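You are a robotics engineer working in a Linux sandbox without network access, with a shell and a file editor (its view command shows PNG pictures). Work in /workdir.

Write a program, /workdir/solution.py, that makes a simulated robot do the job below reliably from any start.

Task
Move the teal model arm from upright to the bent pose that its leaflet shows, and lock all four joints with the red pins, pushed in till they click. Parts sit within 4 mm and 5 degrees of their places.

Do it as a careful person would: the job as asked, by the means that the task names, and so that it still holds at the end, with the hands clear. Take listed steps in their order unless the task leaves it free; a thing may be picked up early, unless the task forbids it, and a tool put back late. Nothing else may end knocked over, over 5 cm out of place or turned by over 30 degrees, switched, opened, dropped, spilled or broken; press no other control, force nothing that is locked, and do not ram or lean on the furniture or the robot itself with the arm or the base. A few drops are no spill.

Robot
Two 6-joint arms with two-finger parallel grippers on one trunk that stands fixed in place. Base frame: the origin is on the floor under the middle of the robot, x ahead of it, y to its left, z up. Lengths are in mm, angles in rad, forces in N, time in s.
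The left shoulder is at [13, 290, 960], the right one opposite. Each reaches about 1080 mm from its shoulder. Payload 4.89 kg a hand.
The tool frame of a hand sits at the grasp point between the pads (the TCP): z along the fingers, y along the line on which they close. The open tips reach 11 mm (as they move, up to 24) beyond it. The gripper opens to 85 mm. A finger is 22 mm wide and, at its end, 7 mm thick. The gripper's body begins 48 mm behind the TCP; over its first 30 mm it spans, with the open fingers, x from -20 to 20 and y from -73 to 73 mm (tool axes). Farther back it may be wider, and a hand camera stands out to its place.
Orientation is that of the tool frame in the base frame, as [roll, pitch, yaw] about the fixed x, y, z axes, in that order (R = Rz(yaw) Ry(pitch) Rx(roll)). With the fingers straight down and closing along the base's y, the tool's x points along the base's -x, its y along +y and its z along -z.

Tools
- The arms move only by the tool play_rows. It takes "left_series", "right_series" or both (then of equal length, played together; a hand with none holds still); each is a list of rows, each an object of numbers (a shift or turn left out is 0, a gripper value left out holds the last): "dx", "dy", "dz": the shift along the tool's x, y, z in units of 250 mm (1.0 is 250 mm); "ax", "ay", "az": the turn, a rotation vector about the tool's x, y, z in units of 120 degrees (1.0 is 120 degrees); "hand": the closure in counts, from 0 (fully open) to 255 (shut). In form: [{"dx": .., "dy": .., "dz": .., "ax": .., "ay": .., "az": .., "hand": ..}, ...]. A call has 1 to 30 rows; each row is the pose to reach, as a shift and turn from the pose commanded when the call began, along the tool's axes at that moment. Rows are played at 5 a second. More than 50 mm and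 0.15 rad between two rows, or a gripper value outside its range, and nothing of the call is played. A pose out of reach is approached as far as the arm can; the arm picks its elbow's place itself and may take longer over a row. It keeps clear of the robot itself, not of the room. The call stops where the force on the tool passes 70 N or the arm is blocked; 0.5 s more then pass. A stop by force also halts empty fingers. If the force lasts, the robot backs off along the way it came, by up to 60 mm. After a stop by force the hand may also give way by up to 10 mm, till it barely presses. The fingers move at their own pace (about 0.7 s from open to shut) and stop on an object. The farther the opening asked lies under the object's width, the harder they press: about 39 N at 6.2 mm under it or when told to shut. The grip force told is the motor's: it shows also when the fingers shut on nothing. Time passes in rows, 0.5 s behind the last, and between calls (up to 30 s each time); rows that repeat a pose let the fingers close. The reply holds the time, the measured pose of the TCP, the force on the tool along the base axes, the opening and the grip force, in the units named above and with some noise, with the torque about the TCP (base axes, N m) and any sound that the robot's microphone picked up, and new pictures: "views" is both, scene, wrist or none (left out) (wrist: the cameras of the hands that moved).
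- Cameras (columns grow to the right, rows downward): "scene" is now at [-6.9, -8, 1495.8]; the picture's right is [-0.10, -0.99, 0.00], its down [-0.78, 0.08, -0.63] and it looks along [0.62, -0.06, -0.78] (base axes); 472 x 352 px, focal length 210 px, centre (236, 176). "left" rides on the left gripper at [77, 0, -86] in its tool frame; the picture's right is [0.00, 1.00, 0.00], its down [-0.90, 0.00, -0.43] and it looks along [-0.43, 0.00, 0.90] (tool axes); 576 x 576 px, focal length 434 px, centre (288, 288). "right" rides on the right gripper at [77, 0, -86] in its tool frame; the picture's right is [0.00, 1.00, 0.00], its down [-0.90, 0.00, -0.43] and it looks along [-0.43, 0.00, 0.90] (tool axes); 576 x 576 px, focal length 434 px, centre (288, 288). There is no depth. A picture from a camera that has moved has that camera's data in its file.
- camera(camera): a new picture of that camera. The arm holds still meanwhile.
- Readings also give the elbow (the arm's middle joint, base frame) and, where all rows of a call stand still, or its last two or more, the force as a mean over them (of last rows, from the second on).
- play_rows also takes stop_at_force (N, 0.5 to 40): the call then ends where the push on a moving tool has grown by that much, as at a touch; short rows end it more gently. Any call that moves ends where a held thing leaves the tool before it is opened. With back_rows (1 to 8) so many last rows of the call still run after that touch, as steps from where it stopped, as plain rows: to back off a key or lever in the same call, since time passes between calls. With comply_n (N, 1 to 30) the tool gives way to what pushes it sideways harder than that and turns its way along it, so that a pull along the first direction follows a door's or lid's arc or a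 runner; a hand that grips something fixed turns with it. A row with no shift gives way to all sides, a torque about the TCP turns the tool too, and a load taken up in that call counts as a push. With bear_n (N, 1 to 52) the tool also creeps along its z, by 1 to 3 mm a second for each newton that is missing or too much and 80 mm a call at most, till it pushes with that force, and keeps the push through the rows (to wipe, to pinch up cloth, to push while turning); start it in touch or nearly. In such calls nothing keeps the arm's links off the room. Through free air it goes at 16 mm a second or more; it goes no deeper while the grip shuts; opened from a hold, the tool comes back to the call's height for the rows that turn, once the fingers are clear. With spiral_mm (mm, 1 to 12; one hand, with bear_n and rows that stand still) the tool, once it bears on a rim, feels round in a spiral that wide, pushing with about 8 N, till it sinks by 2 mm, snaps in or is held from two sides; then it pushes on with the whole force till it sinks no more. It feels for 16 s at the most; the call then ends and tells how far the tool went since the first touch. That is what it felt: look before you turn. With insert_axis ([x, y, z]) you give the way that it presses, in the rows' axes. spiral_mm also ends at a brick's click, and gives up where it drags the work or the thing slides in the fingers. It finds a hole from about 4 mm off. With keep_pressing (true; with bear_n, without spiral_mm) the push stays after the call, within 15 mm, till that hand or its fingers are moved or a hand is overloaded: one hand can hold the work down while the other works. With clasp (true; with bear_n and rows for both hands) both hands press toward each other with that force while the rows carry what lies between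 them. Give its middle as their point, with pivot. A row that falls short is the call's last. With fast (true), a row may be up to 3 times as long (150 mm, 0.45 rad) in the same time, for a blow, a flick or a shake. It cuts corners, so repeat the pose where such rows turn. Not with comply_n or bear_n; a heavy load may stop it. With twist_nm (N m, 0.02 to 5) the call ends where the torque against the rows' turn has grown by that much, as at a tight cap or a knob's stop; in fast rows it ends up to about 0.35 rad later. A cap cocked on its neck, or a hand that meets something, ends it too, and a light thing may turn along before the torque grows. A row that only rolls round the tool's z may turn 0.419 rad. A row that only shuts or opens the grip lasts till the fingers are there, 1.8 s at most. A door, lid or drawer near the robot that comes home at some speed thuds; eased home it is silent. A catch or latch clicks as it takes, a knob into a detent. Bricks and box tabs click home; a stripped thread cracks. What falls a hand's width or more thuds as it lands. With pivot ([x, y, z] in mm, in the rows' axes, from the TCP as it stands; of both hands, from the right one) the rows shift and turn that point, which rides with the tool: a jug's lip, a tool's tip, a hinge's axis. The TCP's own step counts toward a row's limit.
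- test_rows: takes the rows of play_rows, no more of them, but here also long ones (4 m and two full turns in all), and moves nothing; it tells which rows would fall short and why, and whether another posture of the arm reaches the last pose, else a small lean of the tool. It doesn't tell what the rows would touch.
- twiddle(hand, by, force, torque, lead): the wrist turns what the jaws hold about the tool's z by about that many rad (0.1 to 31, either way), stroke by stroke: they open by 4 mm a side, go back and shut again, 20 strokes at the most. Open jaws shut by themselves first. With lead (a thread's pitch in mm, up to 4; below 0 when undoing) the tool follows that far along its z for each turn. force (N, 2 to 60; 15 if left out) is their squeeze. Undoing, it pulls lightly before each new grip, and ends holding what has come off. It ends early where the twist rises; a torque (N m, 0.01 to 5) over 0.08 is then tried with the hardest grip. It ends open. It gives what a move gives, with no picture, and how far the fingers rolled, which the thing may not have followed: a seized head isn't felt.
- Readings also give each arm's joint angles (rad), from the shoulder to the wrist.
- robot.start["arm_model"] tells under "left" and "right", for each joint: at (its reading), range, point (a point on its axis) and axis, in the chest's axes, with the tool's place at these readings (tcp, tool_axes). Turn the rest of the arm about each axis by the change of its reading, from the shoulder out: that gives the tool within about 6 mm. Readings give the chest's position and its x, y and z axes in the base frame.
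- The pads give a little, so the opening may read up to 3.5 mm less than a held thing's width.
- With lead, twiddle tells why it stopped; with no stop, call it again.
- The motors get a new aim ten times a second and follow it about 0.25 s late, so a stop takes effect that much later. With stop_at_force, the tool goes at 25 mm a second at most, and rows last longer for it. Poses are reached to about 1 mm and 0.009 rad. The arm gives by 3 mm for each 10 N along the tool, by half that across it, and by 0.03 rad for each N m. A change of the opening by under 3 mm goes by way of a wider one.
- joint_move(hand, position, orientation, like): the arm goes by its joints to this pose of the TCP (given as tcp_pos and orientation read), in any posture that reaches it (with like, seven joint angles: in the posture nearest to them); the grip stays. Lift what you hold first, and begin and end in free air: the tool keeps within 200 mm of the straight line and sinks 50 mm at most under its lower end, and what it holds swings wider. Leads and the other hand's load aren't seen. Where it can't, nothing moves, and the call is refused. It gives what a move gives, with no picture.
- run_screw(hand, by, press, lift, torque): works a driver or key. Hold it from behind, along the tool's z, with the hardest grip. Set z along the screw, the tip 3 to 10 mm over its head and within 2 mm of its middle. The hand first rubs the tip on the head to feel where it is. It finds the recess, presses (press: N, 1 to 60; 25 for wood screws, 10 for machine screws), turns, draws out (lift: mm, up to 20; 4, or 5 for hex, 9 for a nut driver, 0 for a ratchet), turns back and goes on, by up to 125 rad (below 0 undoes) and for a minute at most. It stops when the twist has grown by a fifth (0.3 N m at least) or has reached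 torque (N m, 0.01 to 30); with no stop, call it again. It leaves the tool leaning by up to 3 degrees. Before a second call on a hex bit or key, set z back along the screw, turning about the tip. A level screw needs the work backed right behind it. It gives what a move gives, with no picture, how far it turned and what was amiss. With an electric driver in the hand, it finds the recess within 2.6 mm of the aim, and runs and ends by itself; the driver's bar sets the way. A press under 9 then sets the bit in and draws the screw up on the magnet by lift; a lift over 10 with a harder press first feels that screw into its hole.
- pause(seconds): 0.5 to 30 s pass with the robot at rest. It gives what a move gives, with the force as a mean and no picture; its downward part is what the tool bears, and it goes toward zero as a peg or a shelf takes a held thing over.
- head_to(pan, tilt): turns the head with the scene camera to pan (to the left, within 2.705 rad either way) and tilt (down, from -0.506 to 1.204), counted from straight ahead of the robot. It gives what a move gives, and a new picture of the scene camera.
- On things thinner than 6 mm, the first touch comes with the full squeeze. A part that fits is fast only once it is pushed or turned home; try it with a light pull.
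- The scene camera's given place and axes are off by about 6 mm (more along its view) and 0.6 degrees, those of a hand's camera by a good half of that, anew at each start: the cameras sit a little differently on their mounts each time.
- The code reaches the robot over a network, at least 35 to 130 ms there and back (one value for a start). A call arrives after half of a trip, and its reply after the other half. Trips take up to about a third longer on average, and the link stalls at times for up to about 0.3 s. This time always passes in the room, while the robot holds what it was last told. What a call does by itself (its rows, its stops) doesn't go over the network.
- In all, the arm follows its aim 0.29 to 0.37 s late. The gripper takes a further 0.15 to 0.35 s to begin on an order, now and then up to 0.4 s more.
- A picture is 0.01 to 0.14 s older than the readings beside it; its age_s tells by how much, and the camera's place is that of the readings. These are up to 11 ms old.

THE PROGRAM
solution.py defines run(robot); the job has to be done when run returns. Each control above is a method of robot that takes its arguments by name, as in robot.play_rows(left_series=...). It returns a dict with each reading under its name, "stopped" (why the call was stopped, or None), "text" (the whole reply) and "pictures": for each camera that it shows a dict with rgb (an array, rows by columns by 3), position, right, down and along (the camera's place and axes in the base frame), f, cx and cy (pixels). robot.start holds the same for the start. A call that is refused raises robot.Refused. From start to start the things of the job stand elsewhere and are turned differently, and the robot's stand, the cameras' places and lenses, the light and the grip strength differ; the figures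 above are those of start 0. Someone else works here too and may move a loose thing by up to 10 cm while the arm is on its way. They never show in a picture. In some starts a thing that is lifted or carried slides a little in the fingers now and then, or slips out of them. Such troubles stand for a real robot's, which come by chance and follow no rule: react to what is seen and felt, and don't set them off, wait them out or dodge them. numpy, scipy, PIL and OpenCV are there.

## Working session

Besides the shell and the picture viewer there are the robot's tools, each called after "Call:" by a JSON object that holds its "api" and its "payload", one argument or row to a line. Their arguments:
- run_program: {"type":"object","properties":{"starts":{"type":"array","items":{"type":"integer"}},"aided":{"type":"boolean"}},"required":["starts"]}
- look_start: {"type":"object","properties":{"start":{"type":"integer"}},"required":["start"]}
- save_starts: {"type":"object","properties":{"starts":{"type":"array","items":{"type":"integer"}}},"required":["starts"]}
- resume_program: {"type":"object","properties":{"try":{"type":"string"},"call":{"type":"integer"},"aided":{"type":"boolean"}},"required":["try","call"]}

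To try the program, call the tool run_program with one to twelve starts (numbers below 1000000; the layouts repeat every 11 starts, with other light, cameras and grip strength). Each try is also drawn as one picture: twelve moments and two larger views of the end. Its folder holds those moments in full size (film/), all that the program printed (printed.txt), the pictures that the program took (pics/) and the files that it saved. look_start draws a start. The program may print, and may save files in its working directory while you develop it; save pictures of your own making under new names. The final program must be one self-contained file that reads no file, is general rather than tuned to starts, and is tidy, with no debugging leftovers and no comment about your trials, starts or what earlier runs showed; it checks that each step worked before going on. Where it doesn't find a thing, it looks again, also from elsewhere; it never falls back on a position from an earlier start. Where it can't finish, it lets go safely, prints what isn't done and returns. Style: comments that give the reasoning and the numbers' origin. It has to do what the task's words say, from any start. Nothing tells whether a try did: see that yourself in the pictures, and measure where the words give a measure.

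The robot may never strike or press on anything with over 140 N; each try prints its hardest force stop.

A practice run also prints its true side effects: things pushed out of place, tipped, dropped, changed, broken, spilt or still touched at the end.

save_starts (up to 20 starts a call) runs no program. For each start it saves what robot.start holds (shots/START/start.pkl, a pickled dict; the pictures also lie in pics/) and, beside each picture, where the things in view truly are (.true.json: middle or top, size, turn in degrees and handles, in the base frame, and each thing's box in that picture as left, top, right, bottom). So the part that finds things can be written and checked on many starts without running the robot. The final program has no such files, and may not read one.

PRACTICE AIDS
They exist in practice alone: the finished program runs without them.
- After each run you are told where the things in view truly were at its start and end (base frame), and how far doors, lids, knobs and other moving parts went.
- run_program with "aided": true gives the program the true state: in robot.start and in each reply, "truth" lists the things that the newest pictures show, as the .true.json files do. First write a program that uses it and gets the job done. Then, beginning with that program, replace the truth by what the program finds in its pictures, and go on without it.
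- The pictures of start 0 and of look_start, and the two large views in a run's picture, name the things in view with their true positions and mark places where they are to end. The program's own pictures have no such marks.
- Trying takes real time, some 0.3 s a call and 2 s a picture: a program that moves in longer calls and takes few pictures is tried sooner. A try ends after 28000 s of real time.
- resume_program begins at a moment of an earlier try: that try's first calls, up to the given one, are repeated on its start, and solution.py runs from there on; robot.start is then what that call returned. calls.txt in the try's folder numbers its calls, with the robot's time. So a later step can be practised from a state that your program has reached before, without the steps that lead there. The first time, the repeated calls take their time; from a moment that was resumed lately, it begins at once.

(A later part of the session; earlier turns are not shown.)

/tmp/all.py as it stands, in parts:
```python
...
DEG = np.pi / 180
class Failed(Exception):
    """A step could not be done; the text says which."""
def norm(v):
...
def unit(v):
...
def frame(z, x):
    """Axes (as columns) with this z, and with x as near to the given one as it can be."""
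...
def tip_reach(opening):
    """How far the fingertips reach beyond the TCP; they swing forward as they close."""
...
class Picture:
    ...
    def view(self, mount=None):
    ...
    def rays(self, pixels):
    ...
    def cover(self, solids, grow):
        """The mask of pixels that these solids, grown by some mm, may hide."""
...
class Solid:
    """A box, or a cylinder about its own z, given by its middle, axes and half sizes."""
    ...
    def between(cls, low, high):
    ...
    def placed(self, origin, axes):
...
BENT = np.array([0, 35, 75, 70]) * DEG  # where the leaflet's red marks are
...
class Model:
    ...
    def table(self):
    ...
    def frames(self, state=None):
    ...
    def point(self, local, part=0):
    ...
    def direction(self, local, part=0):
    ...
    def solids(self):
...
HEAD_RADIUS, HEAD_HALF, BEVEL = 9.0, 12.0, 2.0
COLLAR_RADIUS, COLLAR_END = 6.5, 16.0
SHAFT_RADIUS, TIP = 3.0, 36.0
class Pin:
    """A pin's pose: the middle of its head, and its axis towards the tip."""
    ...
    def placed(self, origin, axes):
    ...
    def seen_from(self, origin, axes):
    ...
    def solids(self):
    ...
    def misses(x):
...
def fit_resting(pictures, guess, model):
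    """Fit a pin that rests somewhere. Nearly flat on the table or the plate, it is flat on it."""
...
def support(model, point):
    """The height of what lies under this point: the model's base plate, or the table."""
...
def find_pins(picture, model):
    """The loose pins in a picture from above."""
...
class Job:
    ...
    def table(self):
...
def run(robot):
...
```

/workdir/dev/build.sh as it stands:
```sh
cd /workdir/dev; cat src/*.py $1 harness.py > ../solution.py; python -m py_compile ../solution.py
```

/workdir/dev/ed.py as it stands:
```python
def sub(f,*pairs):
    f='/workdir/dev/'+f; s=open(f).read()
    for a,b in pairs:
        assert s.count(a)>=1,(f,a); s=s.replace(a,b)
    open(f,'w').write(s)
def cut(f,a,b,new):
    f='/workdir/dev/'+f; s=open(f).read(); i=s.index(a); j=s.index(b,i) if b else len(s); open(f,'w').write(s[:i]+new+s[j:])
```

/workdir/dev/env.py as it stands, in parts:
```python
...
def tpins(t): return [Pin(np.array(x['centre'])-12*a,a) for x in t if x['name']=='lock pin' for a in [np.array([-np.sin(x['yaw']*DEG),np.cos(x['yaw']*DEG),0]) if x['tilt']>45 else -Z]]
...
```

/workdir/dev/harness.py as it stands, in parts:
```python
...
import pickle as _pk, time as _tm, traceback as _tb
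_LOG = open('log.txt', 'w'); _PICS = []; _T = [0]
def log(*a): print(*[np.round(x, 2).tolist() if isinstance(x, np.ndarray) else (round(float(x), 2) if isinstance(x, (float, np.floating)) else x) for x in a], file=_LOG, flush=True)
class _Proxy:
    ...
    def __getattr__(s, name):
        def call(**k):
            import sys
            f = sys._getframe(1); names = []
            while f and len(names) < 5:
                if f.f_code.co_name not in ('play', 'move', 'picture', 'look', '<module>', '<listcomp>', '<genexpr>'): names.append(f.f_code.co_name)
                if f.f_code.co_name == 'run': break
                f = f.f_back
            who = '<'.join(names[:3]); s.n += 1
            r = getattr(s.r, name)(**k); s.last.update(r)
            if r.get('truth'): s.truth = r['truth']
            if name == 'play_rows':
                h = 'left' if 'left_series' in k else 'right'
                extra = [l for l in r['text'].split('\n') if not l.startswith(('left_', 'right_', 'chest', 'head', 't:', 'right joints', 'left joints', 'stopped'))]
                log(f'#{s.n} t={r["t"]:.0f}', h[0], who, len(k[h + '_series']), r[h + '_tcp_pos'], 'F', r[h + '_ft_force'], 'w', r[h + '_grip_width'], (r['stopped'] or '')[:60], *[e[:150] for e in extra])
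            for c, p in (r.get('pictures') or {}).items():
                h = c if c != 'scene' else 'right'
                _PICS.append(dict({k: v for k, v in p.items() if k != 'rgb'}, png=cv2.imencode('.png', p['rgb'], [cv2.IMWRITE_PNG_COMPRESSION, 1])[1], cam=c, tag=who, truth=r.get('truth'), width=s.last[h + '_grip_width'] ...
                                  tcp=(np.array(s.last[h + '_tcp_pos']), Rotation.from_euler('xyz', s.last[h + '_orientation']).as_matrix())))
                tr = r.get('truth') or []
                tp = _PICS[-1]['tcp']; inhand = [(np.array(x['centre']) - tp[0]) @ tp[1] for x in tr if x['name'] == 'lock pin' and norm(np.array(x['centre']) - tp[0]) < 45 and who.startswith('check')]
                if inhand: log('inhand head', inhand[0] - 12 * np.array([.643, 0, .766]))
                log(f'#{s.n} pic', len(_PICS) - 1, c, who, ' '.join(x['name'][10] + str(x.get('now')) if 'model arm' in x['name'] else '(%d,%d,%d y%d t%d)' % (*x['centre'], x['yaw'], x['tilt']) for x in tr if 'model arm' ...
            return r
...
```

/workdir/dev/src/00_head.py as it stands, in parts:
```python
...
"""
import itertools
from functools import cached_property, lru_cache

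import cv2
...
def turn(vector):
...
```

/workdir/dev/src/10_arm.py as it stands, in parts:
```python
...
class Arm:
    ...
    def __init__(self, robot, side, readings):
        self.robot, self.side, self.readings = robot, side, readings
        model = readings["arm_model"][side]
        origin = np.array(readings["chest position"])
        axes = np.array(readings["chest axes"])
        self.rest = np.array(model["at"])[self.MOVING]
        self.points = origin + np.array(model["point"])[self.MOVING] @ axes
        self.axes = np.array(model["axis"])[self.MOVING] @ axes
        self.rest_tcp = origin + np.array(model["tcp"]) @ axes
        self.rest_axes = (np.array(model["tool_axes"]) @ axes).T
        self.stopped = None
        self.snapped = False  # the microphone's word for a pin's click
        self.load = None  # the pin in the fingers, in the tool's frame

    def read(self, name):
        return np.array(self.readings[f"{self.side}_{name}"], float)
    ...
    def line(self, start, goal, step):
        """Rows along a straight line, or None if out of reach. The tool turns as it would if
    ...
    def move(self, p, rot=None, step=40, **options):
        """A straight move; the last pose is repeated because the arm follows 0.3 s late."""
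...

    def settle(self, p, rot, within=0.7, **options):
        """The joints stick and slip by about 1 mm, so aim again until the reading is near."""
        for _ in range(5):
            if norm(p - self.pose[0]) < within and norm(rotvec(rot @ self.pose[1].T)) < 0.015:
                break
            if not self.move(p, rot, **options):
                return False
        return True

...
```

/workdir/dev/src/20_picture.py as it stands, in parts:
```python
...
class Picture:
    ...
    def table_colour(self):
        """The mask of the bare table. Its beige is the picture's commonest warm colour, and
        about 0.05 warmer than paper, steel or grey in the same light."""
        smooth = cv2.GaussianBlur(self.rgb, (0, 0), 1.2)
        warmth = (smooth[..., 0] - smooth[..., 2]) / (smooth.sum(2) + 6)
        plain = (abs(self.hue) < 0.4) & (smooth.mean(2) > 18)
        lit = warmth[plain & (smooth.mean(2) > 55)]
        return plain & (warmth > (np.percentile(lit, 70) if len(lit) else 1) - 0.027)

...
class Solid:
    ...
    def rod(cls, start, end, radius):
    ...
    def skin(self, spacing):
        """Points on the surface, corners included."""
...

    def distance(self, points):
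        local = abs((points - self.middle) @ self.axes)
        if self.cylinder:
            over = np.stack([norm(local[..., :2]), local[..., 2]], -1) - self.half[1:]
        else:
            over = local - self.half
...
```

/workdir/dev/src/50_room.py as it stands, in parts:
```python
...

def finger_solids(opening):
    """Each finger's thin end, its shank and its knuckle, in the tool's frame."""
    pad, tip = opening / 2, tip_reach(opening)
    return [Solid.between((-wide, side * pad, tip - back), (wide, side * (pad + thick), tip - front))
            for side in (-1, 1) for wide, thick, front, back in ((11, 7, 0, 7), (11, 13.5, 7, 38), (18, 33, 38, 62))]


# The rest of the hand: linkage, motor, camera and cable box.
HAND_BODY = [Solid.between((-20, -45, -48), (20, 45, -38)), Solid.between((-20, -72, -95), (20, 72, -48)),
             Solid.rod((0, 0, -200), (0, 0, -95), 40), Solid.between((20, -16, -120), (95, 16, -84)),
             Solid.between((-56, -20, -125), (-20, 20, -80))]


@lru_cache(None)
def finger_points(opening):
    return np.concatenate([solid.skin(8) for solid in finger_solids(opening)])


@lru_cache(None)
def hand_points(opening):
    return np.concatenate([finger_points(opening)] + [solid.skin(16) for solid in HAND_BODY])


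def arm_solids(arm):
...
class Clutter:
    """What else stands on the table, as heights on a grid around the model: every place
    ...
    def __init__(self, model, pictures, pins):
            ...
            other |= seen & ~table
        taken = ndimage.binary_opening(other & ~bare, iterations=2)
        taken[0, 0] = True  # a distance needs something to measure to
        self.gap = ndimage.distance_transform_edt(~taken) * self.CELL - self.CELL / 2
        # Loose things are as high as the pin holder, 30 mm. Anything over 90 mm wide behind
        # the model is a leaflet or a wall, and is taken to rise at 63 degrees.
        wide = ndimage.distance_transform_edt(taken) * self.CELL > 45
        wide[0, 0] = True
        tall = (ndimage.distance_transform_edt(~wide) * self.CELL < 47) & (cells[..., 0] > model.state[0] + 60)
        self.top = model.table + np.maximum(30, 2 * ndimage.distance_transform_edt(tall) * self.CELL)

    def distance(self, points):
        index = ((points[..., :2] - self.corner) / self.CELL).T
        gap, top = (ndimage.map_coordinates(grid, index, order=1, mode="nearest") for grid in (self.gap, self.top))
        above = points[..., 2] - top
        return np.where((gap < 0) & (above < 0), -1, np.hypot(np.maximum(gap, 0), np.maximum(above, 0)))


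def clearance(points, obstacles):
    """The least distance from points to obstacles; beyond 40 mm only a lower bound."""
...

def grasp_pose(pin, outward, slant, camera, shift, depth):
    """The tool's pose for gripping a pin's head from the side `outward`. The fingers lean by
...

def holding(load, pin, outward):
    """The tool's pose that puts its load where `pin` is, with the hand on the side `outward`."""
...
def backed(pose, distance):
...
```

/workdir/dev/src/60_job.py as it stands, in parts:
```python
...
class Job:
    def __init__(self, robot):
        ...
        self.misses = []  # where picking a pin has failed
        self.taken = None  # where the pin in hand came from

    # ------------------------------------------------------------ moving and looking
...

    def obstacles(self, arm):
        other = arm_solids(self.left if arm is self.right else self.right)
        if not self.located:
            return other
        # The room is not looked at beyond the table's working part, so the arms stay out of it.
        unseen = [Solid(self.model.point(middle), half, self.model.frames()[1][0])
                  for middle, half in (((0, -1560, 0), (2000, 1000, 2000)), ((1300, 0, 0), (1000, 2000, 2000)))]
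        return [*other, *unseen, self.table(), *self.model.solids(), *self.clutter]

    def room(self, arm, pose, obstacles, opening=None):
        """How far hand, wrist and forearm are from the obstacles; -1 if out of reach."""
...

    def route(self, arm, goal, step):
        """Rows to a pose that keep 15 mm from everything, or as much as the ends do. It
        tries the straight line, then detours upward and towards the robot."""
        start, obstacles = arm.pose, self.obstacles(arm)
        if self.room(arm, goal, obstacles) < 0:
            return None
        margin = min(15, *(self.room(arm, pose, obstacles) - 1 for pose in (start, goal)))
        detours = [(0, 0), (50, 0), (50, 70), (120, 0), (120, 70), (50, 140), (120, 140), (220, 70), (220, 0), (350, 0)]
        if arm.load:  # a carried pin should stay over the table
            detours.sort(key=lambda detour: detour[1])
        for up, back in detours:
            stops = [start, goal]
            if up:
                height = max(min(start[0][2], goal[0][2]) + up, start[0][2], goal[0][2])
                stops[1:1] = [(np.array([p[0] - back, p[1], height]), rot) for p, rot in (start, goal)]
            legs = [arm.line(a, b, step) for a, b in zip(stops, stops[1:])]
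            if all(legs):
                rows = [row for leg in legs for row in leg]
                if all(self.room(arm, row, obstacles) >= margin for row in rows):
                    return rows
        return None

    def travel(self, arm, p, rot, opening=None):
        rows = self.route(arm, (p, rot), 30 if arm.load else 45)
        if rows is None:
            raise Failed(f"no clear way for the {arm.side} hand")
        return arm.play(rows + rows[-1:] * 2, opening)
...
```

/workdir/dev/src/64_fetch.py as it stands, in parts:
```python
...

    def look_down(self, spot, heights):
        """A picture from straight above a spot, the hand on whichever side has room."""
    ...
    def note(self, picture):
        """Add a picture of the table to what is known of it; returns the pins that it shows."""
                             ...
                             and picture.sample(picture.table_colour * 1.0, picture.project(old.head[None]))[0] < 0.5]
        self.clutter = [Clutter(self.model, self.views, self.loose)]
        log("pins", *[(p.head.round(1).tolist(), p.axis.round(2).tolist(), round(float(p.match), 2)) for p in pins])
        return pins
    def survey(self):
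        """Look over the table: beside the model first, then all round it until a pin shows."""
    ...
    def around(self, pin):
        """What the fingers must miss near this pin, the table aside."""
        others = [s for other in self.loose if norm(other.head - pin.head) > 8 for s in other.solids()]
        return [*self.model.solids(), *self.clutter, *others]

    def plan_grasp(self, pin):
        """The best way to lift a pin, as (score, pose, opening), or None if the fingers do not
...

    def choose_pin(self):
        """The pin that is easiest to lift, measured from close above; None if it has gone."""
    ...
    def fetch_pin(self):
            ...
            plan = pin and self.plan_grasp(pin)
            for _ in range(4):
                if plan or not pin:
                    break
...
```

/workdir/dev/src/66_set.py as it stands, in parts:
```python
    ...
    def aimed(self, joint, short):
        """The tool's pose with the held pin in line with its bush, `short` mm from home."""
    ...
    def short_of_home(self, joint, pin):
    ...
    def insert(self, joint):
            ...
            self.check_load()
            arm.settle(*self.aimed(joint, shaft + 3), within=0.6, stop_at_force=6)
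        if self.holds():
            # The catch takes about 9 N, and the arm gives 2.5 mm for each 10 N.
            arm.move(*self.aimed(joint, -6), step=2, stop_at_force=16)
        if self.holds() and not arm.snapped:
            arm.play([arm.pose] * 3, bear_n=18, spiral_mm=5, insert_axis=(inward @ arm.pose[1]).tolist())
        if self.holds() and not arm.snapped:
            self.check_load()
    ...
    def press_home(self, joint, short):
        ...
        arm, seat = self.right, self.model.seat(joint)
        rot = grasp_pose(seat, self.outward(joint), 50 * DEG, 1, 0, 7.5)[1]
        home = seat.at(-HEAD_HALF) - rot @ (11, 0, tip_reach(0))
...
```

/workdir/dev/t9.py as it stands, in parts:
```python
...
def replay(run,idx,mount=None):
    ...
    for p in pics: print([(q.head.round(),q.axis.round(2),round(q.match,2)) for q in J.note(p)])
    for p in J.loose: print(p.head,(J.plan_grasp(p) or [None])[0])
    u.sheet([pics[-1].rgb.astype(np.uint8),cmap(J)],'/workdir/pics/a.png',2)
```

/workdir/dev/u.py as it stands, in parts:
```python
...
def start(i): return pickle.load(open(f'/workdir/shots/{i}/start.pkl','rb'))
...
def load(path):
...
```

View /workdir/pics/a.png

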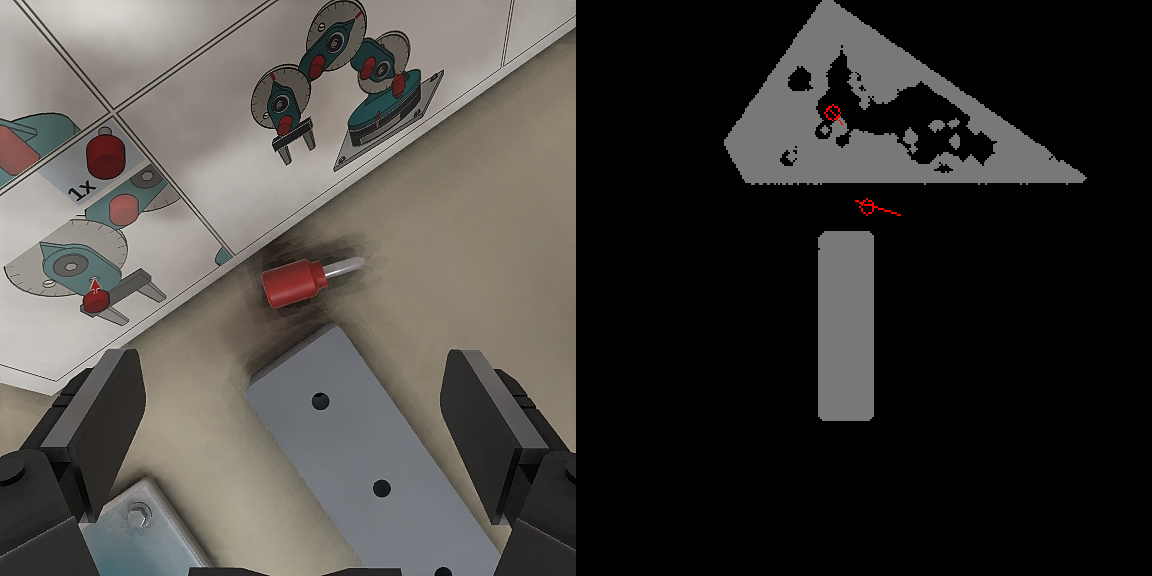

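```bash
cd /workdir/dev; cat > t10.py <<'EOF'
from t9 import *
runs=['013_start0']+['014_start%d'%i for i in range(1,6)]
for r in runs:
    P=u.run(r); idx=[i for i,p in enumerate(P) if p['tag'].startswith('look_down')]
    J,pics=replay(r,idx); m=J.model; out={}
    for i,pic in zip(idx,pics):
        g=np.stack(np.meshgrid(np.arange(4,572,4),np.arange(4,572,4)),-1)+.5; rays=pic.rays(g); eye=pic.view()[0]; W=eye+rays*((720-eye[2])/np.minimum(rays[...,2:],-1e-3))
        m.state[4:8]=0; hide=pic.cover([Solid.between((575,-85,720),(735,160,1060)),*pic.fingers],6)[4:572:4,4:572:4]
        hold=pic.cover([Solid.between((555,-195,720),(735,-145,748))],3)[4:572:4,4:572:4]; hold_in=pic.cover([Solid.between((555,-195,720),(735,-145,748))],-3)[4:572:4,4:572:4]
        pins=pic.cover([s for p in tpins(P[i]['truth']) for s in p.solids()],4)[4:572:4,4:572:4]
        plain=abs(pic.hue[4:572:4,4:572:4])<.4
        tab=(W[...,0]>465)&(W[...,0]<778)&(W[...,1]>-570)&(W[...,1]<195)&~hide&~hold&~pins
        leaf=(W[...,0]>800)&(W[...,0]<950)&(W[...,1]>-440)&(W[...,1]<-110)&~hide&plain
        sm=cv2.GaussianBlur(pic.rgb,(0,0),1.2); S=sm.sum(2)+6; pl=(abs(pic.hue)<.4)&(sm.mean(2)>55)
        for name,f in (('RB',(sm[...,0]-sm[...,2])/S),('GB',(sm[...,1]-sm[...,2])/S),('GR',(1.5*sm[...,1]-sm[...,2]-.5*sm[...,0])/S)):
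            f=(f-np.percentile(f[pl],70))[4:572:4,4:572:4]
            for k,msk in (('t',tab),('l',leaf),('h',hold_in&~hide&~pins)): out.setdefault((name,k),[]).append(f[msk])
    print(r,*[f"\n  {n}: table 0.5/3/50% {np.percentile(np.concatenate(out[n,'t']),[.5,3,50])*100} leaf 50/90/99 {np.percentile(np.concatenate(out[n,'l']),[50,90,99])*100} holder 90/99 {np.percentile(np.concatenate(out[n,'h']),[90,99])*100}" for n in('RB','GB','GR')])
EOF
python t10.py
```

```text
013_start0 
  RB: table 0.5/3/50% [-4.69 -1.67  0.01] leaf 50/90/99 [-4.84 -3.54 -2.01] holder 90/99 [-7.95 -4.81] 
  GB: table 0.5/3/50% [-2.99 -0.85 -0.01] leaf 50/90/99 [-2.96 -2.53 -1.59] holder 90/99 [-4.95 -3.33] 
  GR: table 0.5/3/50% [-2.26 -1.04 -0.05] leaf 50/90/99 [-2.13 -1.5   3.18] holder 90/99 [-3.35 -2.5 ]
014_start1 
  RB: table 0.5/3/50% [-4.35 -1.27 -0.02] leaf 50/90/99 [-4.54 -3.55 -2.23] holder 90/99 [-7.74 -4.9 ] 
  GB: table 0.5/3/50% [-2.82 -0.71 -0.02] leaf 50/90/99 [-2.91 -2.56 -1.51] holder 90/99 [-5.03 -3.42] 
  GR: table 0.5/3/50% [-2.04 -0.74 -0.06] leaf 50/90/99 [-2.14 -1.07  2.54] holder 90/99 [-3.54 -2.65]
014_start2 
  RB: table 0.5/3/50% [-1.86 -1.36 -0.02] leaf 50/90/99 [-4.64 -3.6  -2.07] holder 90/99 [-7.99 -4.64] 
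  GB: table 0.5/3/50% [-0.89 -0.62 -0.02] leaf 50/90/99 [-3.01 -2.59 -1.59] holder 90/99 [-5.14 -3.2 ] 
  GR: table 0.5/3/50% [-0.84 -0.64 -0.05] leaf 50/90/99 [-2.24 -1.08  3.43] holder 90/99 [-3.55 -2.46]
014_start3 
  RB: table 0.5/3/50% [-1.8  -1.4  -0.01] leaf 50/90/99 [-4.45 -3.59 -1.73] holder 90/99 [-7.61 -4.73] 
  GB: table 0.5/3/50% [-0.91 -0.62 -0.02] leaf 50/90/99 [-2.89 -2.44 -1.45] holder 90/99 [-5.01 -3.2 ] 
  GR: table 0.5/3/50% [-1.   -0.64 -0.05] leaf 50/90/99 [-2.17 -0.62  4.19] holder 90/99 [-3.52 -2.36]
014_start4 
  RB: table 0.5/3/50% [-2.52 -2.05 -0.02] leaf 50/90/99 [-4.49 -3.5  -1.17] holder 90/99 [-7.99 -4.28] 
  GB: table 0.5/3/50% [-1.28 -0.97 -0.01] leaf 50/90/99 [-2.88 -2.44 -1.45] holder 90/99 [-5.13 -3.12] 
  GR: table 0.5/3/50% [-0.93 -0.66 -0.03] leaf 50/90/99 [-2.17 -1.08  2.79] holder 90/99 [-3.59 -2.48]
014_start5 
  RB: table 0.5/3/50% [-2.35 -1.77  0.12] leaf 50/90/99 [-4.4  -2.56  0.16] holder 90/99 [-7.7  -6.38] 
  GB: table 0.5/3/50% [-1.19 -0.88  0.05] leaf 50/90/99 [-2.99 -2.19 -0.9 ] holder 90/99 [-5.21 -4.44] 
  GR: table 0.5/3/50% [-1.01 -0.68 -0.01] leaf 50/90/99 [-2.31 -0.66  2.71] holder 90/99 [-3.8  -3.44]
```

```bash
cd /workdir/dev; cp -r src /tmp/src_014; python - <<'EOF'
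from ed import *
sub('src/20_picture.py',("""        \"\"\"The mask of the bare table. Its beige is the picture's commonest warm colour, and
        about 0.05 warmer than paper, steel or grey in the same light.\"\"\"""","""        \"\"\"The mask of the bare table. Its beige is the picture's commonest colour, and about
        0.03 yellower than paper, steel or grey in the same light.\"\"\""""),
("warmth = (smooth[..., 0] - smooth[..., 2])","yellow = (smooth[..., 1] - smooth[..., 2])"),
("lit = warmth[","lit = yellow["),("(warmth > (np.percentile(lit, 70) if len(lit) else 1) - 0.027)","(yellow > (np.percentile(lit, 70) if len(lit) else 1) - 0.016)"))
cut('src/50_room.py','def finger_solids','@lru_cache(None)\ndef hand_points','''def finger_solids(opening):
    """Each finger's thin end, shank, knuckle and outer link, in the tool's frame."""
    pad, tip, solids = opening / 2, tip_reach(opening), []
    for side in (-1, 1):
        solids += [Solid.between((-wide, side * pad, tip - back), (wide, side * (pad + thick), tip - front))
                   for wide, thick, front, back in ((11, 7, 0, 7), (11, 13.5, 7, 38), (18, 25, 38, 45), (18, 32, 45, 58))]
        knuckle, crank = np.array([(0, side * (pad + 25), tip - 51), (0, side * (55 + pad / 6), -64 - pad / 2)])
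        solids.append(Solid((knuckle + crank) / 2, (18, 8, norm(crank - knuckle) / 2), frame(crank - knuckle, X)))
    return solids


# The rest of the hand: linkage, palm, motor, camera and cable box.
HAND_BODY = [Solid.between((-20, -40, -62), (20, 40, -36)), Solid.between((-20, -68, -95), (20, 68, -62)),
             Solid.rod((0, 0, -200), (0, 0, -95), 40), Solid.between((20, -16, -120), (95, 16, -84)),
             Solid.between((-56, -20, -125), (-20, 20, -80))]


@lru_cache(None)
def finger_points(opening):
    return np.concatenate([solid.skin(8) for solid in finger_solids(opening)])


''')
cut('src/50_room.py','        taken = ndimage.binary_opening(other','    def distance(self, points):\n        index','''        taken = ndimage.binary_opening(other & ~bare, iterations=2)
        # Loose things are as high as the pin holder, 30 mm. What fills most of a 100 mm square
        # behind the model is a leaflet or a wall, and rises at 60 degrees from its foot.
        filled, seen = (ndimage.uniform_filter(mask * 1.0, 100 // self.CELL) for mask in (taken, taken | bare))
        wide = ndimage.maximum_filter(filled > 0.7 * np.maximum(seen, 0.4), 70 // self.CELL)
        tall = np.maximum.accumulate(taken & wide & (cells[..., 0] > model.state[0] + 100), axis=0)
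        self.top = model.table + np.where(tall, np.cumsum(tall, 0) * self.CELL * np.tan(60 * DEG) + 3, 30)
        self.tall, taken = tall, taken | tall
        taken[0, 0] = True  # a distance needs something to measure to
        gap, nearest = ndimage.distance_transform_edt(~taken, return_indices=True)
        self.gap, self.top = (gap - 0.5) * self.CELL, self.top[tuple(nearest)]

    def at(self, grid, points):
        index = ((points[..., :2] - self.corner) / self.CELL).T
        return ndimage.map_coordinates(grid, index, order=1, mode="nearest")

''')
EOF
grep -n "def distance(self, points):" -A8 src/50_room.py
```

```text
85:    def distance(self, points):
86-        index = ((points[..., :2] - self.corner) / self.CELL).T
87-        gap, top = (ndimage.map_coordinates(grid, index, order=1, mode="nearest") for grid in (self.gap, self.top))
88-        above = points[..., 2] - top
89-        return np.where((gap < 0) & (above < 0), -1, np.hypot(np.maximum(gap, 0), np.maximum(above, 0)))
90-
91-
92-def clearance(points, obstacles):
93-    """The least distance from points to obstacles; beyond 40 mm only a lower bound."""
```

```bash
cd /workdir/dev; python - <<'EOF'
from ed import *
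cut('src/50_room.py','        self.top = model.table + np.where(tall','def clearance','''        top = model.table + np.where(tall, np.cumsum(tall, 0) * self.CELL * np.tan(60 * DEG), 30)
        taken |= tall
        taken[0, 0] = True  # a distance needs something to measure to
        gap, nearest = ndimage.distance_transform_edt(~taken, return_indices=True)
        self.gap, self.top, self.tall = (gap - 0.5) * self.CELL, top[tuple(nearest)], tall[tuple(nearest)] * 1.0

    def at(self, grid, points):
        index = ((points[..., :2] - self.corner) / self.CELL).reshape(-1, 2).T
        return ndimage.map_coordinates(grid, index, order=1, mode="nearest")

    def distance(self, points):
        gap, top, tall = (self.at(grid, points) for grid in (self.gap, self.top, self.tall))
        above = (points[..., 2] - top) * (1 - tall / 2)  # square to a slope it is half the height
        return np.where((gap < 0) & (above < 0), -1, np.hypot(np.maximum(gap, 0), np.maximum(above, 0)))

    def prints(self, pin):
        """True if this pin is only a drawing on the leaflet."""
        return self.at(self.gap, pin.head) < 0 and self.at(self.tall, pin.head) > 0.5


''')
cut('src/50_room.py','def grasp_pose','def holding','''# A grip: the tool's pose, the opening on the way in, and the width of what is gripped.
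Grip = namedtuple("Grip", "pose opening width")


def side_pose(pin, outward, slant, camera, shift, depth):
    """The tool's pose for gripping across a pin from the side `outward`. The fingers lean by
    `slant` so that they point towards the tip; the camera is on the tip's side (1) or the
    other (-1). The pads' lowest corner passes the axis by `depth`, and the stretch of the
    axis that they cover has its middle `shift` from the head's."""
    outward = frame(pin.axis, outward)[:, 0]
    z = np.sin(slant) * pin.axis - np.cos(slant) * outward
    x = np.cos(slant) * pin.axis + np.sin(slant) * outward
    slope, way = np.tan(max(abs(slant), 1e-6)), np.copysign(1, slant)
    covered = (-depth * slope, min(depth / slope, 22 / np.cos(slant) - depth * slope))  # pads are 22 wide
    corner = pin.at(shift - way * np.mean(covered)) - outward * depth
    return corner + way * 11 * x - tip_reach(18) * z, frame(z, x * camera)


def end_pose(pin, outward, camera, shift, depth):
    """The tool's pose for gripping a pin end to end, the pads `shift` off its axis."""
    _, across, _ = axes = frame(pin.axis, outward).T
    rot = frame(-axes[0], across * camera)
    return pin.at((TIP - HEAD_HALF) / 2) + across * shift + rot[:, 2] * (depth - tip_reach(TIP + HEAD_HALF)), rot


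def grips(pin):
    """The ways to grip a loose pin, as (cost, grip), best first. A deep, centred, upright grip
    across the head costs nothing. End to end the fingers need no room beside the pin, and on
    the shaft none near its head."""
    if abs(pin.axis[2]) > 0.7:  # it stands: come slanting down from the robot's side
        sides = [(abs(a) / 60, turn(Z * a * DEG) @ -X) for a in (0, -30, 30, -60, 60, 90)]
        slants = [(0, np.copysign(50 * DEG, -pin.axis[2]))]
    else:
        sides = [(abs(a) / 10, turn(pin.axis * a * DEG) @ Z) for a in (0, -7, 7, -13, 13, -22, 22)]
        slants = [(abs(a) / 20, a * DEG) for a in (0, -15, 15, -30, 30)]
    ways = []
    for choice in itertools.product(sides, ((0, 1), (0.1, -1)), ((0, 7.5), (0.8, 5), (1.6, 3.3))):
        costs, (outward, camera, depth) = zip(*choice)
        poses = [(extra + abs(shift) / 6, side_pose(pin, outward, slant, camera, shift, depth), 2 * HEAD_RADIUS)
                 for extra, slant in slants for shift in (0, -4, 4, -8, 8, 11)]
        if abs(pin.axis[2]) <= 0.7:
            poses += [(1 + abs(shift) / 6, end_pose(pin, outward, camera, shift, depth), TIP + HEAD_HALF)
                      for shift in (0, -3, 3, -5, 5)]
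            poses += [(2, side_pose(pin, outward, 0, camera, COLLAR_END + 13, depth), 2 * SHAFT_RADIUS)]
        ways += [(sum(costs) + cost + tight, Grip(pose, width + play, width))
                 for cost, pose, width in poses for tight, play in ((0, 12), (1, 5))]
    return sorted(ways, key=lambda way: way[0])


''')
sub('src/50_room.py',("""    _, across, _ = axes = frame(pin.axis, outward).T
    rot = frame(-axes[0], across * camera)
""","""    outward, across, _ = frame(pin.axis, outward).T
    rot = frame(-outward, across * camera)
"""))
sub('src/00_head.py',("import itertools\n","import itertools\nfrom collections import namedtuple\n"))
cut('src/64_fetch.py','    def plan_grasp','    def choose_pin','''    def plan_grip(self, pin):
        """The best way to lift a pin and its score, which is the room left, up to 4 mm, less the
        grip's cost. The grip is None if the fingers do not fit anywhere."""
        near, best, score = self.around(pin), None, -np.inf
        for cost, grip in grips(pin):
            if 4 - cost <= score:
                break
            needed = max(1.3, score + cost + 0.01)  # the arm is good to about 1 mm
            shut, opened = (grip.pose[0] + finger_points(w) @ grip.pose[1].T for w in (grip.width, grip.opening))
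            if shut[:, 2].min() < self.model.table + 1.2 or clearance(opened, near) < needed:
                continue
            gap = min(4, *(self.room(self.right, backed(grip.pose, back), near, grip.opening) - back // 50 * 6
                           for back in (0, 10, 25, 50)))
            if gap >= needed:
                best, score = grip, gap - cost
        return best, score

''')
sub('src/64_fetch.py',("""        return [*self.model.solids(), *self.clutter, *others]""","""        return [*self.model.solids(), *self.clutter, *self.unseen(), *others]"""))
sub('src/60_job.py',("""        if not self.located:
            return other
        # The room is not looked at beyond the table's working part, so the arms stay out of it.
        unseen = [Solid(self.model.point(middle), half, self.model.frames()[1][0])
                  for middle, half in (((0, -1560, 0), (2000, 1000, 2000)), ((1300, 0, 0), (1000, 2000, 2000)))]
        return [*other, *unseen, self.table(), *self.model.solids(), *self.clutter]
""","""        return other + ([self.table(), *self.unseen(), *self.model.solids(), *self.clutter] if self.located else [])
"""),("""    def obstacles(self, arm):""","""    def unseen(self):
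        \"\"\"The room far to the right of the model and behind it is never looked at: keep out.\"\"\"
        return [Solid(self.model.point(middle), half, self.model.frames()[1][0])
                for middle, half in (((0, -1560, 0), (2000, 1000, 2000)), ((1300, 0, 0), (1000, 2000, 2000)))]

    def obstacles(self, arm):"""))
EOF
cat > mc.py <<'EOF'
from env import *
import time
st=u.start(0)
class R: start=st
J=Job(R); m=J.model; m.state[:5]=655,-5,720,0,0; J.located=True
holder=Solid((645,-170,734.5),(91,26,15)); n=np.array([-np.sin(60*DEG),0,.5]); leaf=Solid(np.array([781,-275,720])+np.array([.5,0,.866])*153-n*20,(20,210,153),turn(Y*30*DEG))
J.clutter=[holder,leaf]; rng=np.random.default_rng(int(sys.argv[1])); bad=[];N=0;kinds={}; t0=time.time()
while time.time()-t0<float(sys.argv[2]):
    k=rng.integers(0,4); m.state[4:8]=np.where(np.arange(4)<=k,BENT,0); m.pinned=list(range(k))
    a=rng.uniform(0,6.28); ax=np.array([np.cos(a),np.sin(a),0]); h=np.array([rng.uniform(490,790),rng.uniform(-320,90),0.]); h[2]=support(m,h)+9
    pin=Pin(h,ax); pts=np.concatenate([s.skin(4) for s in pin.solids()])+Z*.3; c=clearance(pts,[*m.solids(),holder,leaf])
    if c<0: continue
    J.loose=[pin]; g,s=J.plan_grip(pin); N+=1; kinds[g.width if g else None]=kinds.get(g.width if g else None,0)+1
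    if not g: bad.append((int(k),h.round().astype(int).tolist(),int(a/DEG),round(float(c),1)))
print(N,kinds); print(*bad,sep='\n')
EOF
(python mc.py 1 200 > /tmp/mc1.txt & python mc.py 2 200 > /tmp/mc2.txt; wait); cat /tmp/mc1.txt /tmp/mc2.txt
```

```text
144 {18.0: 124, None: 2, 6.0: 7, 48.0: 11}
(3, [649, -132, 729], 14, 0.8)
(1, [751, -131, 729], 313, 7.2)
116 {18.0: 93, 48.0: 14, None: 4, 6.0: 5}
(3, [672, 77, 729], 350, 1.1)
(2, [688, 62, 737], 152, 0.5)
(1, [651, 89, 729], 37, 9.5)
(1, [673, 62, 737], 318, 0.5)
```

```bash
cd /workdir/dev; python - <<'EOF'
from ed import *
sub('src/50_room.py',("for a in (0, -7, 7, -13, 13, -22, 22)]","for a in (0, -7, 7, -13, 13, -25, 25, -42, 42)]"),("for a in (0, -15, 15, -30, 30)]","for a in (0, -15, 15, -30, 30, -48, 48)]"))
sub('src/10_arm.py',("""        self.load = None  # the pin in the fingers, in the tool's frame
""","""        self.load = None  # the pin in the fingers, in the tool's frame
        self.load_width = 0
"""),("""    def settle(self, p, rot, within=0.7, **options):""","""    def settle(self, p, rot, within=0.9, **options):"""),("for _ in range(5):\n            if norm(p - self.pose[0])","for _ in range(4):\n            if norm(p - self.pose[0])"))
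sub('src/64_fetch.py',("""        self.clutter = [Clutter(self.model, self.views, self.loose)]
""","""        clutter = Clutter(self.model, self.views, self.loose)
        self.clutter, self.loose = [clutter], [pin for pin in self.loose if not clutter.prints(pin)]
        pins = [pin for pin in pins if pin in self.loose]
"""))
cut('src/64_fetch.py','    def plan_grip',None,'''    def plan_grip(self, pin):
        """The best way to lift a pin and its score, which is the room left, up to 4 mm, less the
        grip's cost. The grip is None if the fingers do not fit anywhere."""
        obstacles, best, score = self.around(pin), None, -10
        near = [obstacle for obstacle in obstacles if obstacle.distance(pin.head) < 100]
        obstacles.append(self.table().placed(-3 * Z, np.eye(3)))  # the fingertips may come close to it
        for cost, grip in grips(pin):
            if 4 - cost <= score:
                break
            needed = max(1.3, score + cost + 0.1)  # the arm is good to about 1 mm
            shut, opened = (grip.pose[0] + finger_points(w) @ grip.pose[1].T for w in (grip.width, grip.opening))
            if shut[:, 2].min() < self.model.table + 1.2 or any(o.distance(opened).min() < needed for o in near):
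                continue
            gap = 4
            for back, spare in ((0, 0), (10, 0), (25, 0), (50, 6)):
                if gap >= needed:
                    gap = min(gap, self.room(self.right, backed(grip.pose, back), obstacles, grip.opening) - spare)
            if gap >= needed:
                best, score = grip, gap - cost
        return best, score

    def choose_pin(self):
        """The pin that is easiest to lift, measured from close above; None if it has gone."""
        def ease(pin):
            return self.plan_grip(pin)[1] - 3 * sum(norm(pin.head - miss) < 12 for miss in self.misses)

        self.survey()
        return self.look_closer(max(self.loose, key=ease) if len(self.loose) > 1 else self.loose[0])

    def look_closer(self, pin):
        pins = self.note(self.look_down(pin.head, (170, 210, 260, 330)))
        nearest = min(pins, key=lambda p: norm(p.head - pin.head), default=None)
        if nearest is None or norm((nearest.head - pin.head)[:2]) > 40:
            self.misses.append(pin.head)
            return None
        return nearest

    def roll_clear(self, pin):
        """No grip has room: set the shut fingertips on the pin's head and roll it towards the
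        side with more room. It goes half as far as they do."""
        arm, near = self.right, self.around(pin)
        across = unit(np.cross(Z, pin.axis))

        def width(way):
            steps = np.arange(10, 60, 2)
            free = [clearance(np.array([pin.at(s) + way * step - Z * 3 for s in (-10, 0, 10)]), near) > 1 for step in steps]
            return np.argmin(free + [False])

        way = max((across, -across), key=width)
        for lead, slant, camera in itertools.product((5, 2, -1), (0, 20, -20), (1, -1)):
            rot = frame(turn(across * slant * DEG) @ -Z, way * camera)
            start = backed((pin.head + Z * (HEAD_RADIUS + 7 * abs(np.sin(slant * DEG))) - way * lead, rot), tip_reach(0))
            stroke = way * 2 * (lead + 9)  # until the pin is 2 mm from the tips' trailing edge
            if all(self.room(arm, (start[0] + shift, rot), near, 0) > least
                   for shift, least in ((0, 1.3), (stroke, 1.3), (-rot[:, 2] * 20, 1.3), (-rot[:, 2] * 50, 7))):
                break
        else:
            self.misses.append(pin.head)
            return
        log("roll", way, lead, slant)
        self.travel(arm, *backed(start, 50), 0)
        if arm.move(*backed(start, 3), stop_at_force=5) and arm.settle(*backed(start, 3), stop_at_force=5):
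            arm.play([arm.pose] * 6, bear_n=4)
            if arm.pose[0][2] > start[0][2] - 3:  # it rests on the head, not beside it
                arm.move(arm.pose[0] + stroke, step=2, bear_n=4)
        arm.move(*backed(arm.pose, 50))

    def pick(self, pin, grip, allowed):
        """Grip a pin after a last look from 50 mm off, at which it may have moved by `allowed`
        mm, and lift it. True if it is in the fingers."""
        arm = self.right
        self.travel(arm, *backed(grip.pose, 50), grip.opening)
        picture = self.picture(arm)
        seen = fit_resting([picture], pin, self.model)
        if seen.match < 0.5:
            seen = max([seen] + [p for p in find_pins(picture, self.model) if norm(p.head - pin.head) < allowed],
                       key=lambda p: p.match)
        log("pick", pin.head, seen.head, seen.axis, seen.match, "open", grip.opening, "tool z", grip.pose[1][:, 2])
        # The fingers hide much of a pin, so a poor match still shows that it is there.
        if seen.match < 0.25 or norm(seen.head - pin.head) > allowed or seen.axis @ pin.axis < 0.9:
            self.misses.append(pin.head)
            return False
        pose = grip.pose
        if seen.match > 0.5:
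            swivel = turn(Z * np.cross(pin.axis, seen.axis)[2])
            pose, pin = (seen.head + swivel @ (pose[0] - pin.head), swivel @ pose[1]), seen
        arm.move(*backed(pose, 40))
        # Aim sideways while the tips are still above the head, then sink, ready to stop.
        if (arm.move(*backed(pose, 20), stop_at_force=6) and arm.settle(*backed(pose, 20), stop_at_force=6)
                and arm.move(*backed(pose, 1), step=4, stop_at_force=6)):
            arm.settle(*pose, stop_at_force=6)
        if norm(arm.pose[0] - pose[0]) < 3.5:
            arm.grip(0)
            arm.load, arm.load_width = pin.seen_from(*arm.pose), grip.width
        if self.holds():
            # Back out the way the hand came, but never drag the pin along the table.
            arm.move(arm.pose[0] + Z * 3, stop_at_force=15)
            arm.move(*backed(arm.pose, 50), step=12, stop_at_force=15)
            return self.holds()
        self.misses.append(pin.head)
        arm.grip(grip.opening)
        arm.move(*backed(arm.pose, 50))
        return False

    def holds(self):
        """The pads give, so the opening reads up to 3.5 mm under the held width."""
        arm = self.right
        if not -4 < arm.opening - arm.load_width < 2.5 or "left the tool" in (arm.stopped or ""):
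            arm.load = None
        return arm.load is not None

    def lay_out(self):
        """Lay the held pin on the free table in front of the model, pointing at it if the grip
        allows. Returns where it lies, or None if it was lost on the way."""
        arm, model, opening = self.right, self.model, self.right.load_width + 14
        obstacles = [*model.solids(), *self.clutter, *(s for pin in self.loose for s in pin.solids())]
        for way, spot in itertools.product((X, -X), ((-145, -10), (-145, 30), (-145, -50), (-145, 70), (-145, -90))):
            pin = Pin(model.point((*spot, HEAD_RADIUS)), model.direction(way))
            pose = holding(arm.load, pin, Z)
            next_grip = slanted_grip(Pin(pin.head, model.direction(X)))
            if (clearance(np.array([pin.at(-HEAD_HALF), pin.at(TIP)]) + Z * 5, obstacles) > 28
                    and all(self.room(arm, *how) > 2.5 for how in ((pose, obstacles, opening), (next_grip.pose, obstacles, 32)))):
                break
        else:
            raise Failed("no free place to lay a pin")
        self.travel(arm, pose[0] + Z * 40, pose[1])
        if self.holds() and arm.move(pose[0] + Z * 8, pose[1], stop_at_force=4) and self.holds():
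            arm.move(pose[0] - Z * 3, pose[1], step=1.5, stop_at_force=3)
        if not self.holds():
            return None
        arm.load = None
        arm.grip(opening)
        arm.move(arm.pose[0] + Z * 50)
        return pin

    def fetch_pin(self):
        """End with a pin in the slanted grip. Loose pins point any way, so each is first lifted
        from above and laid out where that grip has room."""
        arm = self.right
        for _ in range(10):
            pin = self.choose_pin()
            grip = pin and self.plan_grip(pin)[0]
            if pin and not grip:
                self.roll_clear(pin)
            if not grip or not self.pick(pin, grip, 4):
                continue
            self.loose = [other for other in self.loose if norm(other.head - pin.head) > 8]
            laid = self.lay_out()
            if laid and laid.axis @ self.model.direction(X) > 0 and self.pick(laid, slanted_grip(laid), 30):
                # The pads centre the head and set it square to their line of closing.
                arm.load = Pin(arm.load.head * (1, 0, 1), arm.load.axis * (1, 0, 1))
                return
        raise Failed("no pin could be picked up")

''')
sub('src/50_room.py',("def holding(","""def slanted_grip(pin):
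    \"\"\"The grip for setting a pin. At 50 degrees the hand stays off the model for the level
    pins and the wrist off the table for the upright one, and the camera sees pin and bush.\"\"\"
    return Grip(side_pose(pin, Z, 50 * DEG, 1, -1.5, 7.5), 32, 2 * HEAD_RADIUS)


def holding("""))
sub('src/66_set.py',("grasp_pose(seat","side_pose(seat"),
("""            arm.settle(*self.aimed(joint, shaft + 3), within=0.6, stop_at_force=6)
        if self.holds():
            # The catch takes about 9 N, and the arm gives 2.5 mm for each 10 N.
            arm.move(*self.aimed(joint, -6), step=2, stop_at_force=16)
        if self.holds() and not arm.snapped:
            arm.play([arm.pose] * 3, bear_n=18, spiral_mm=5, insert_axis=(inward @ arm.pose[1]).tolist())
""","""            arm.settle(*self.aimed(joint, shaft + 3), within=0.7, stop_at_force=6)
        # Enter gently, as a tip that is pushed hard on the rim levers the pin out of the fingers.
        if self.holds() and not arm.move(*self.aimed(joint, shaft - 7), step=1.5, stop_at_force=5) and self.holds():
            arm.play([arm.pose] * 3, bear_n=12, spiral_mm=5, insert_axis=(inward @ arm.pose[1]).tolist())
        if self.holds() and not arm.snapped:
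            short = self.short_of_home(joint, arm.load.placed(*arm.pose))
            if short < shaft - 4.5:
                # The catch takes about 9 N, and the arm gives 2.5 mm for each 10 N.
                arm.move(arm.pose[0] + inward * (short + 6), step=2, stop_at_force=18)
"""))
sub('src/60_job.py',("""        self.taken = None  # where the pin in hand came from
""",""))
cut('src/60_job.py','    def route','    def travel','''    def route(self, arm, goal, step):
        """Rows to a pose that keep 15 mm from everything, or as much as the ends do. It tries
        the straight line, then detours upward, to the right and towards the robot."""
        start, obstacles = arm.pose, self.obstacles(arm)
        if self.room(arm, goal, obstacles) < 0:
            return None
        margin = min(15, *(self.room(arm, pose, obstacles) - 1 for pose in (start, goal)))
        # A carried pin should stay low, and over the table.
        costs = (4, 0.5, 2) if arm.load else (1, 3, 1)
        detours = itertools.product((0, 70, 140), (0, 60, 120), (0, 25, 60, 120, 220, 350))
        for back, aside, up in sorted(detours, key=lambda detour: np.dot(detour, costs)):
            stops = [start, goal]
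            if back or aside or up:
                height = max(min(start[0][2], goal[0][2]) + up, start[0][2], goal[0][2])
                stops[1:1] = [(np.array([p[0] - back, p[1] - aside, height]), rot) for p, rot in (start, goal)]
            rows = []
            for a, b in zip(stops, stops[1:]):
                leg = arm.line(a, b, step)
                if not leg or any(self.room(arm, row, obstacles) < margin for row in leg):
                    break
                rows += leg
            else:
                return rows
        return None

''')
sub('harness.py',("""                extra = [""","""                cmd = s.__dict__.setdefault('cmd', {}); w = k[h + '_series'][-1]; meas = np.array(r[h + '_tcp_pos']); mrot = Rotation.from_euler('xyz', r[h + '_orientation']).as_matrix()
                cp, cr = cmd.get(h) or (np.array(s.start[h + '_tcp_pos']), Rotation.from_euler('xyz', s.start[h + '_orientation']).as_matrix())
                cmd[h] = (meas, mrot) if r['stopped'] or 'bear_n' in k else (cp + cr @ [w['dx'], w['dy'], w['dz']] * 250, cr @ turn(np.array([w['ax'], w['ay'], w['az']]) * 120 * DEG))
                print(s.n, h[0], who.split('<')[0], int(bool(r['stopped'])), *np.round(np.array([w['dx'], w['dy'], w['dz']]) @ cr.T * 250, 2), *np.round(meas - cmd[h][0], 2), file=_ERR, flush=True)
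                extra = ["""),("_PICS = [];","_ERR = open('err.txt', 'w'); _PICS = [];"))
EOF
sh build.sh; python t9.py 014_start5 3 44 45 46; sed -i 's/plan_grasp(p) or \[None\])\[0\]/plan_grip(p))/' t9.py;  python t9.py 014_start5 3 44 45 46
```

```text
[(array([ 760., -188.,  729.]), array([-0.3 , -0.95,  0.  ]), np.float64(0.87))]
[(array([ 760., -189.,  729.]), array([-0.31, -0.95, -0.  ]), np.float64(0.81))]
[(array([ 760., -188.,  729.]), array([-0.3 , -0.96,  0.  ]), np.float64(0.8))]
[(array([ 760., -188.,  729.]), array([-0.3 , -0.95,  0.  ]), np.float64(0.87))]
[(array([ 760., -189.,  729.]), array([-0.31, -0.95, -0.  ]), np.float64(0.81))]
[(array([ 760., -188.,  729.]), array([-0.3 , -0.96,  0.  ]), np.float64(0.8))]
[ 760.28 -188.25  729.45] (Grip(pose=(array([ 756.74, -199.69,  743.14]), array([[-0.96,  0.3 , -0.  ],
       [ 0.3 ,  0.96, -0.  ],
       [ 0.  , -0.  , -1.  ]])), opening=60.0, width=48.0), 3.0)Traceback (most recent call last):
  File "/workdir/dev/t9.py", line 22, in <module>
    for p in J.loose: print(p.head,(J.plan_grasp(p) or [None])[0])
                                    ^^^^^^^^^^^^
AttributeError: 'Job' object has no attribute 'plan_grasp'. Did you mean: 'plan_grip'?
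```

```bash
cd /workdir/dev; python - <<'EOF'
from ed import *
sub('src/64_fetch.py',("""            # Back out the way the hand came, but never drag the pin along the table.
            arm.move(arm.pose[0] + Z * 3, stop_at_force=15)
            arm.move(*backed(arm.pose, 50), step=12, stop_at_force=15)
            return self.holds()
""","""            # Straight up if there is room; from under the model, back the way the hand came.
            p, rot = arm.pose
            free = all(self.room(arm, (p + Z * up, rot), self.model.solids()) > 1 for up in (15, 30, 50))
            if free or arm.move(p + Z * 3, stop_at_force=15):
                arm.move(p + (Z if free else -rot[:, 2]) * 50, step=12, stop_at_force=15)
            return self.holds()
"""))
EOF
sh build.sh
```

```text
(no output)
```

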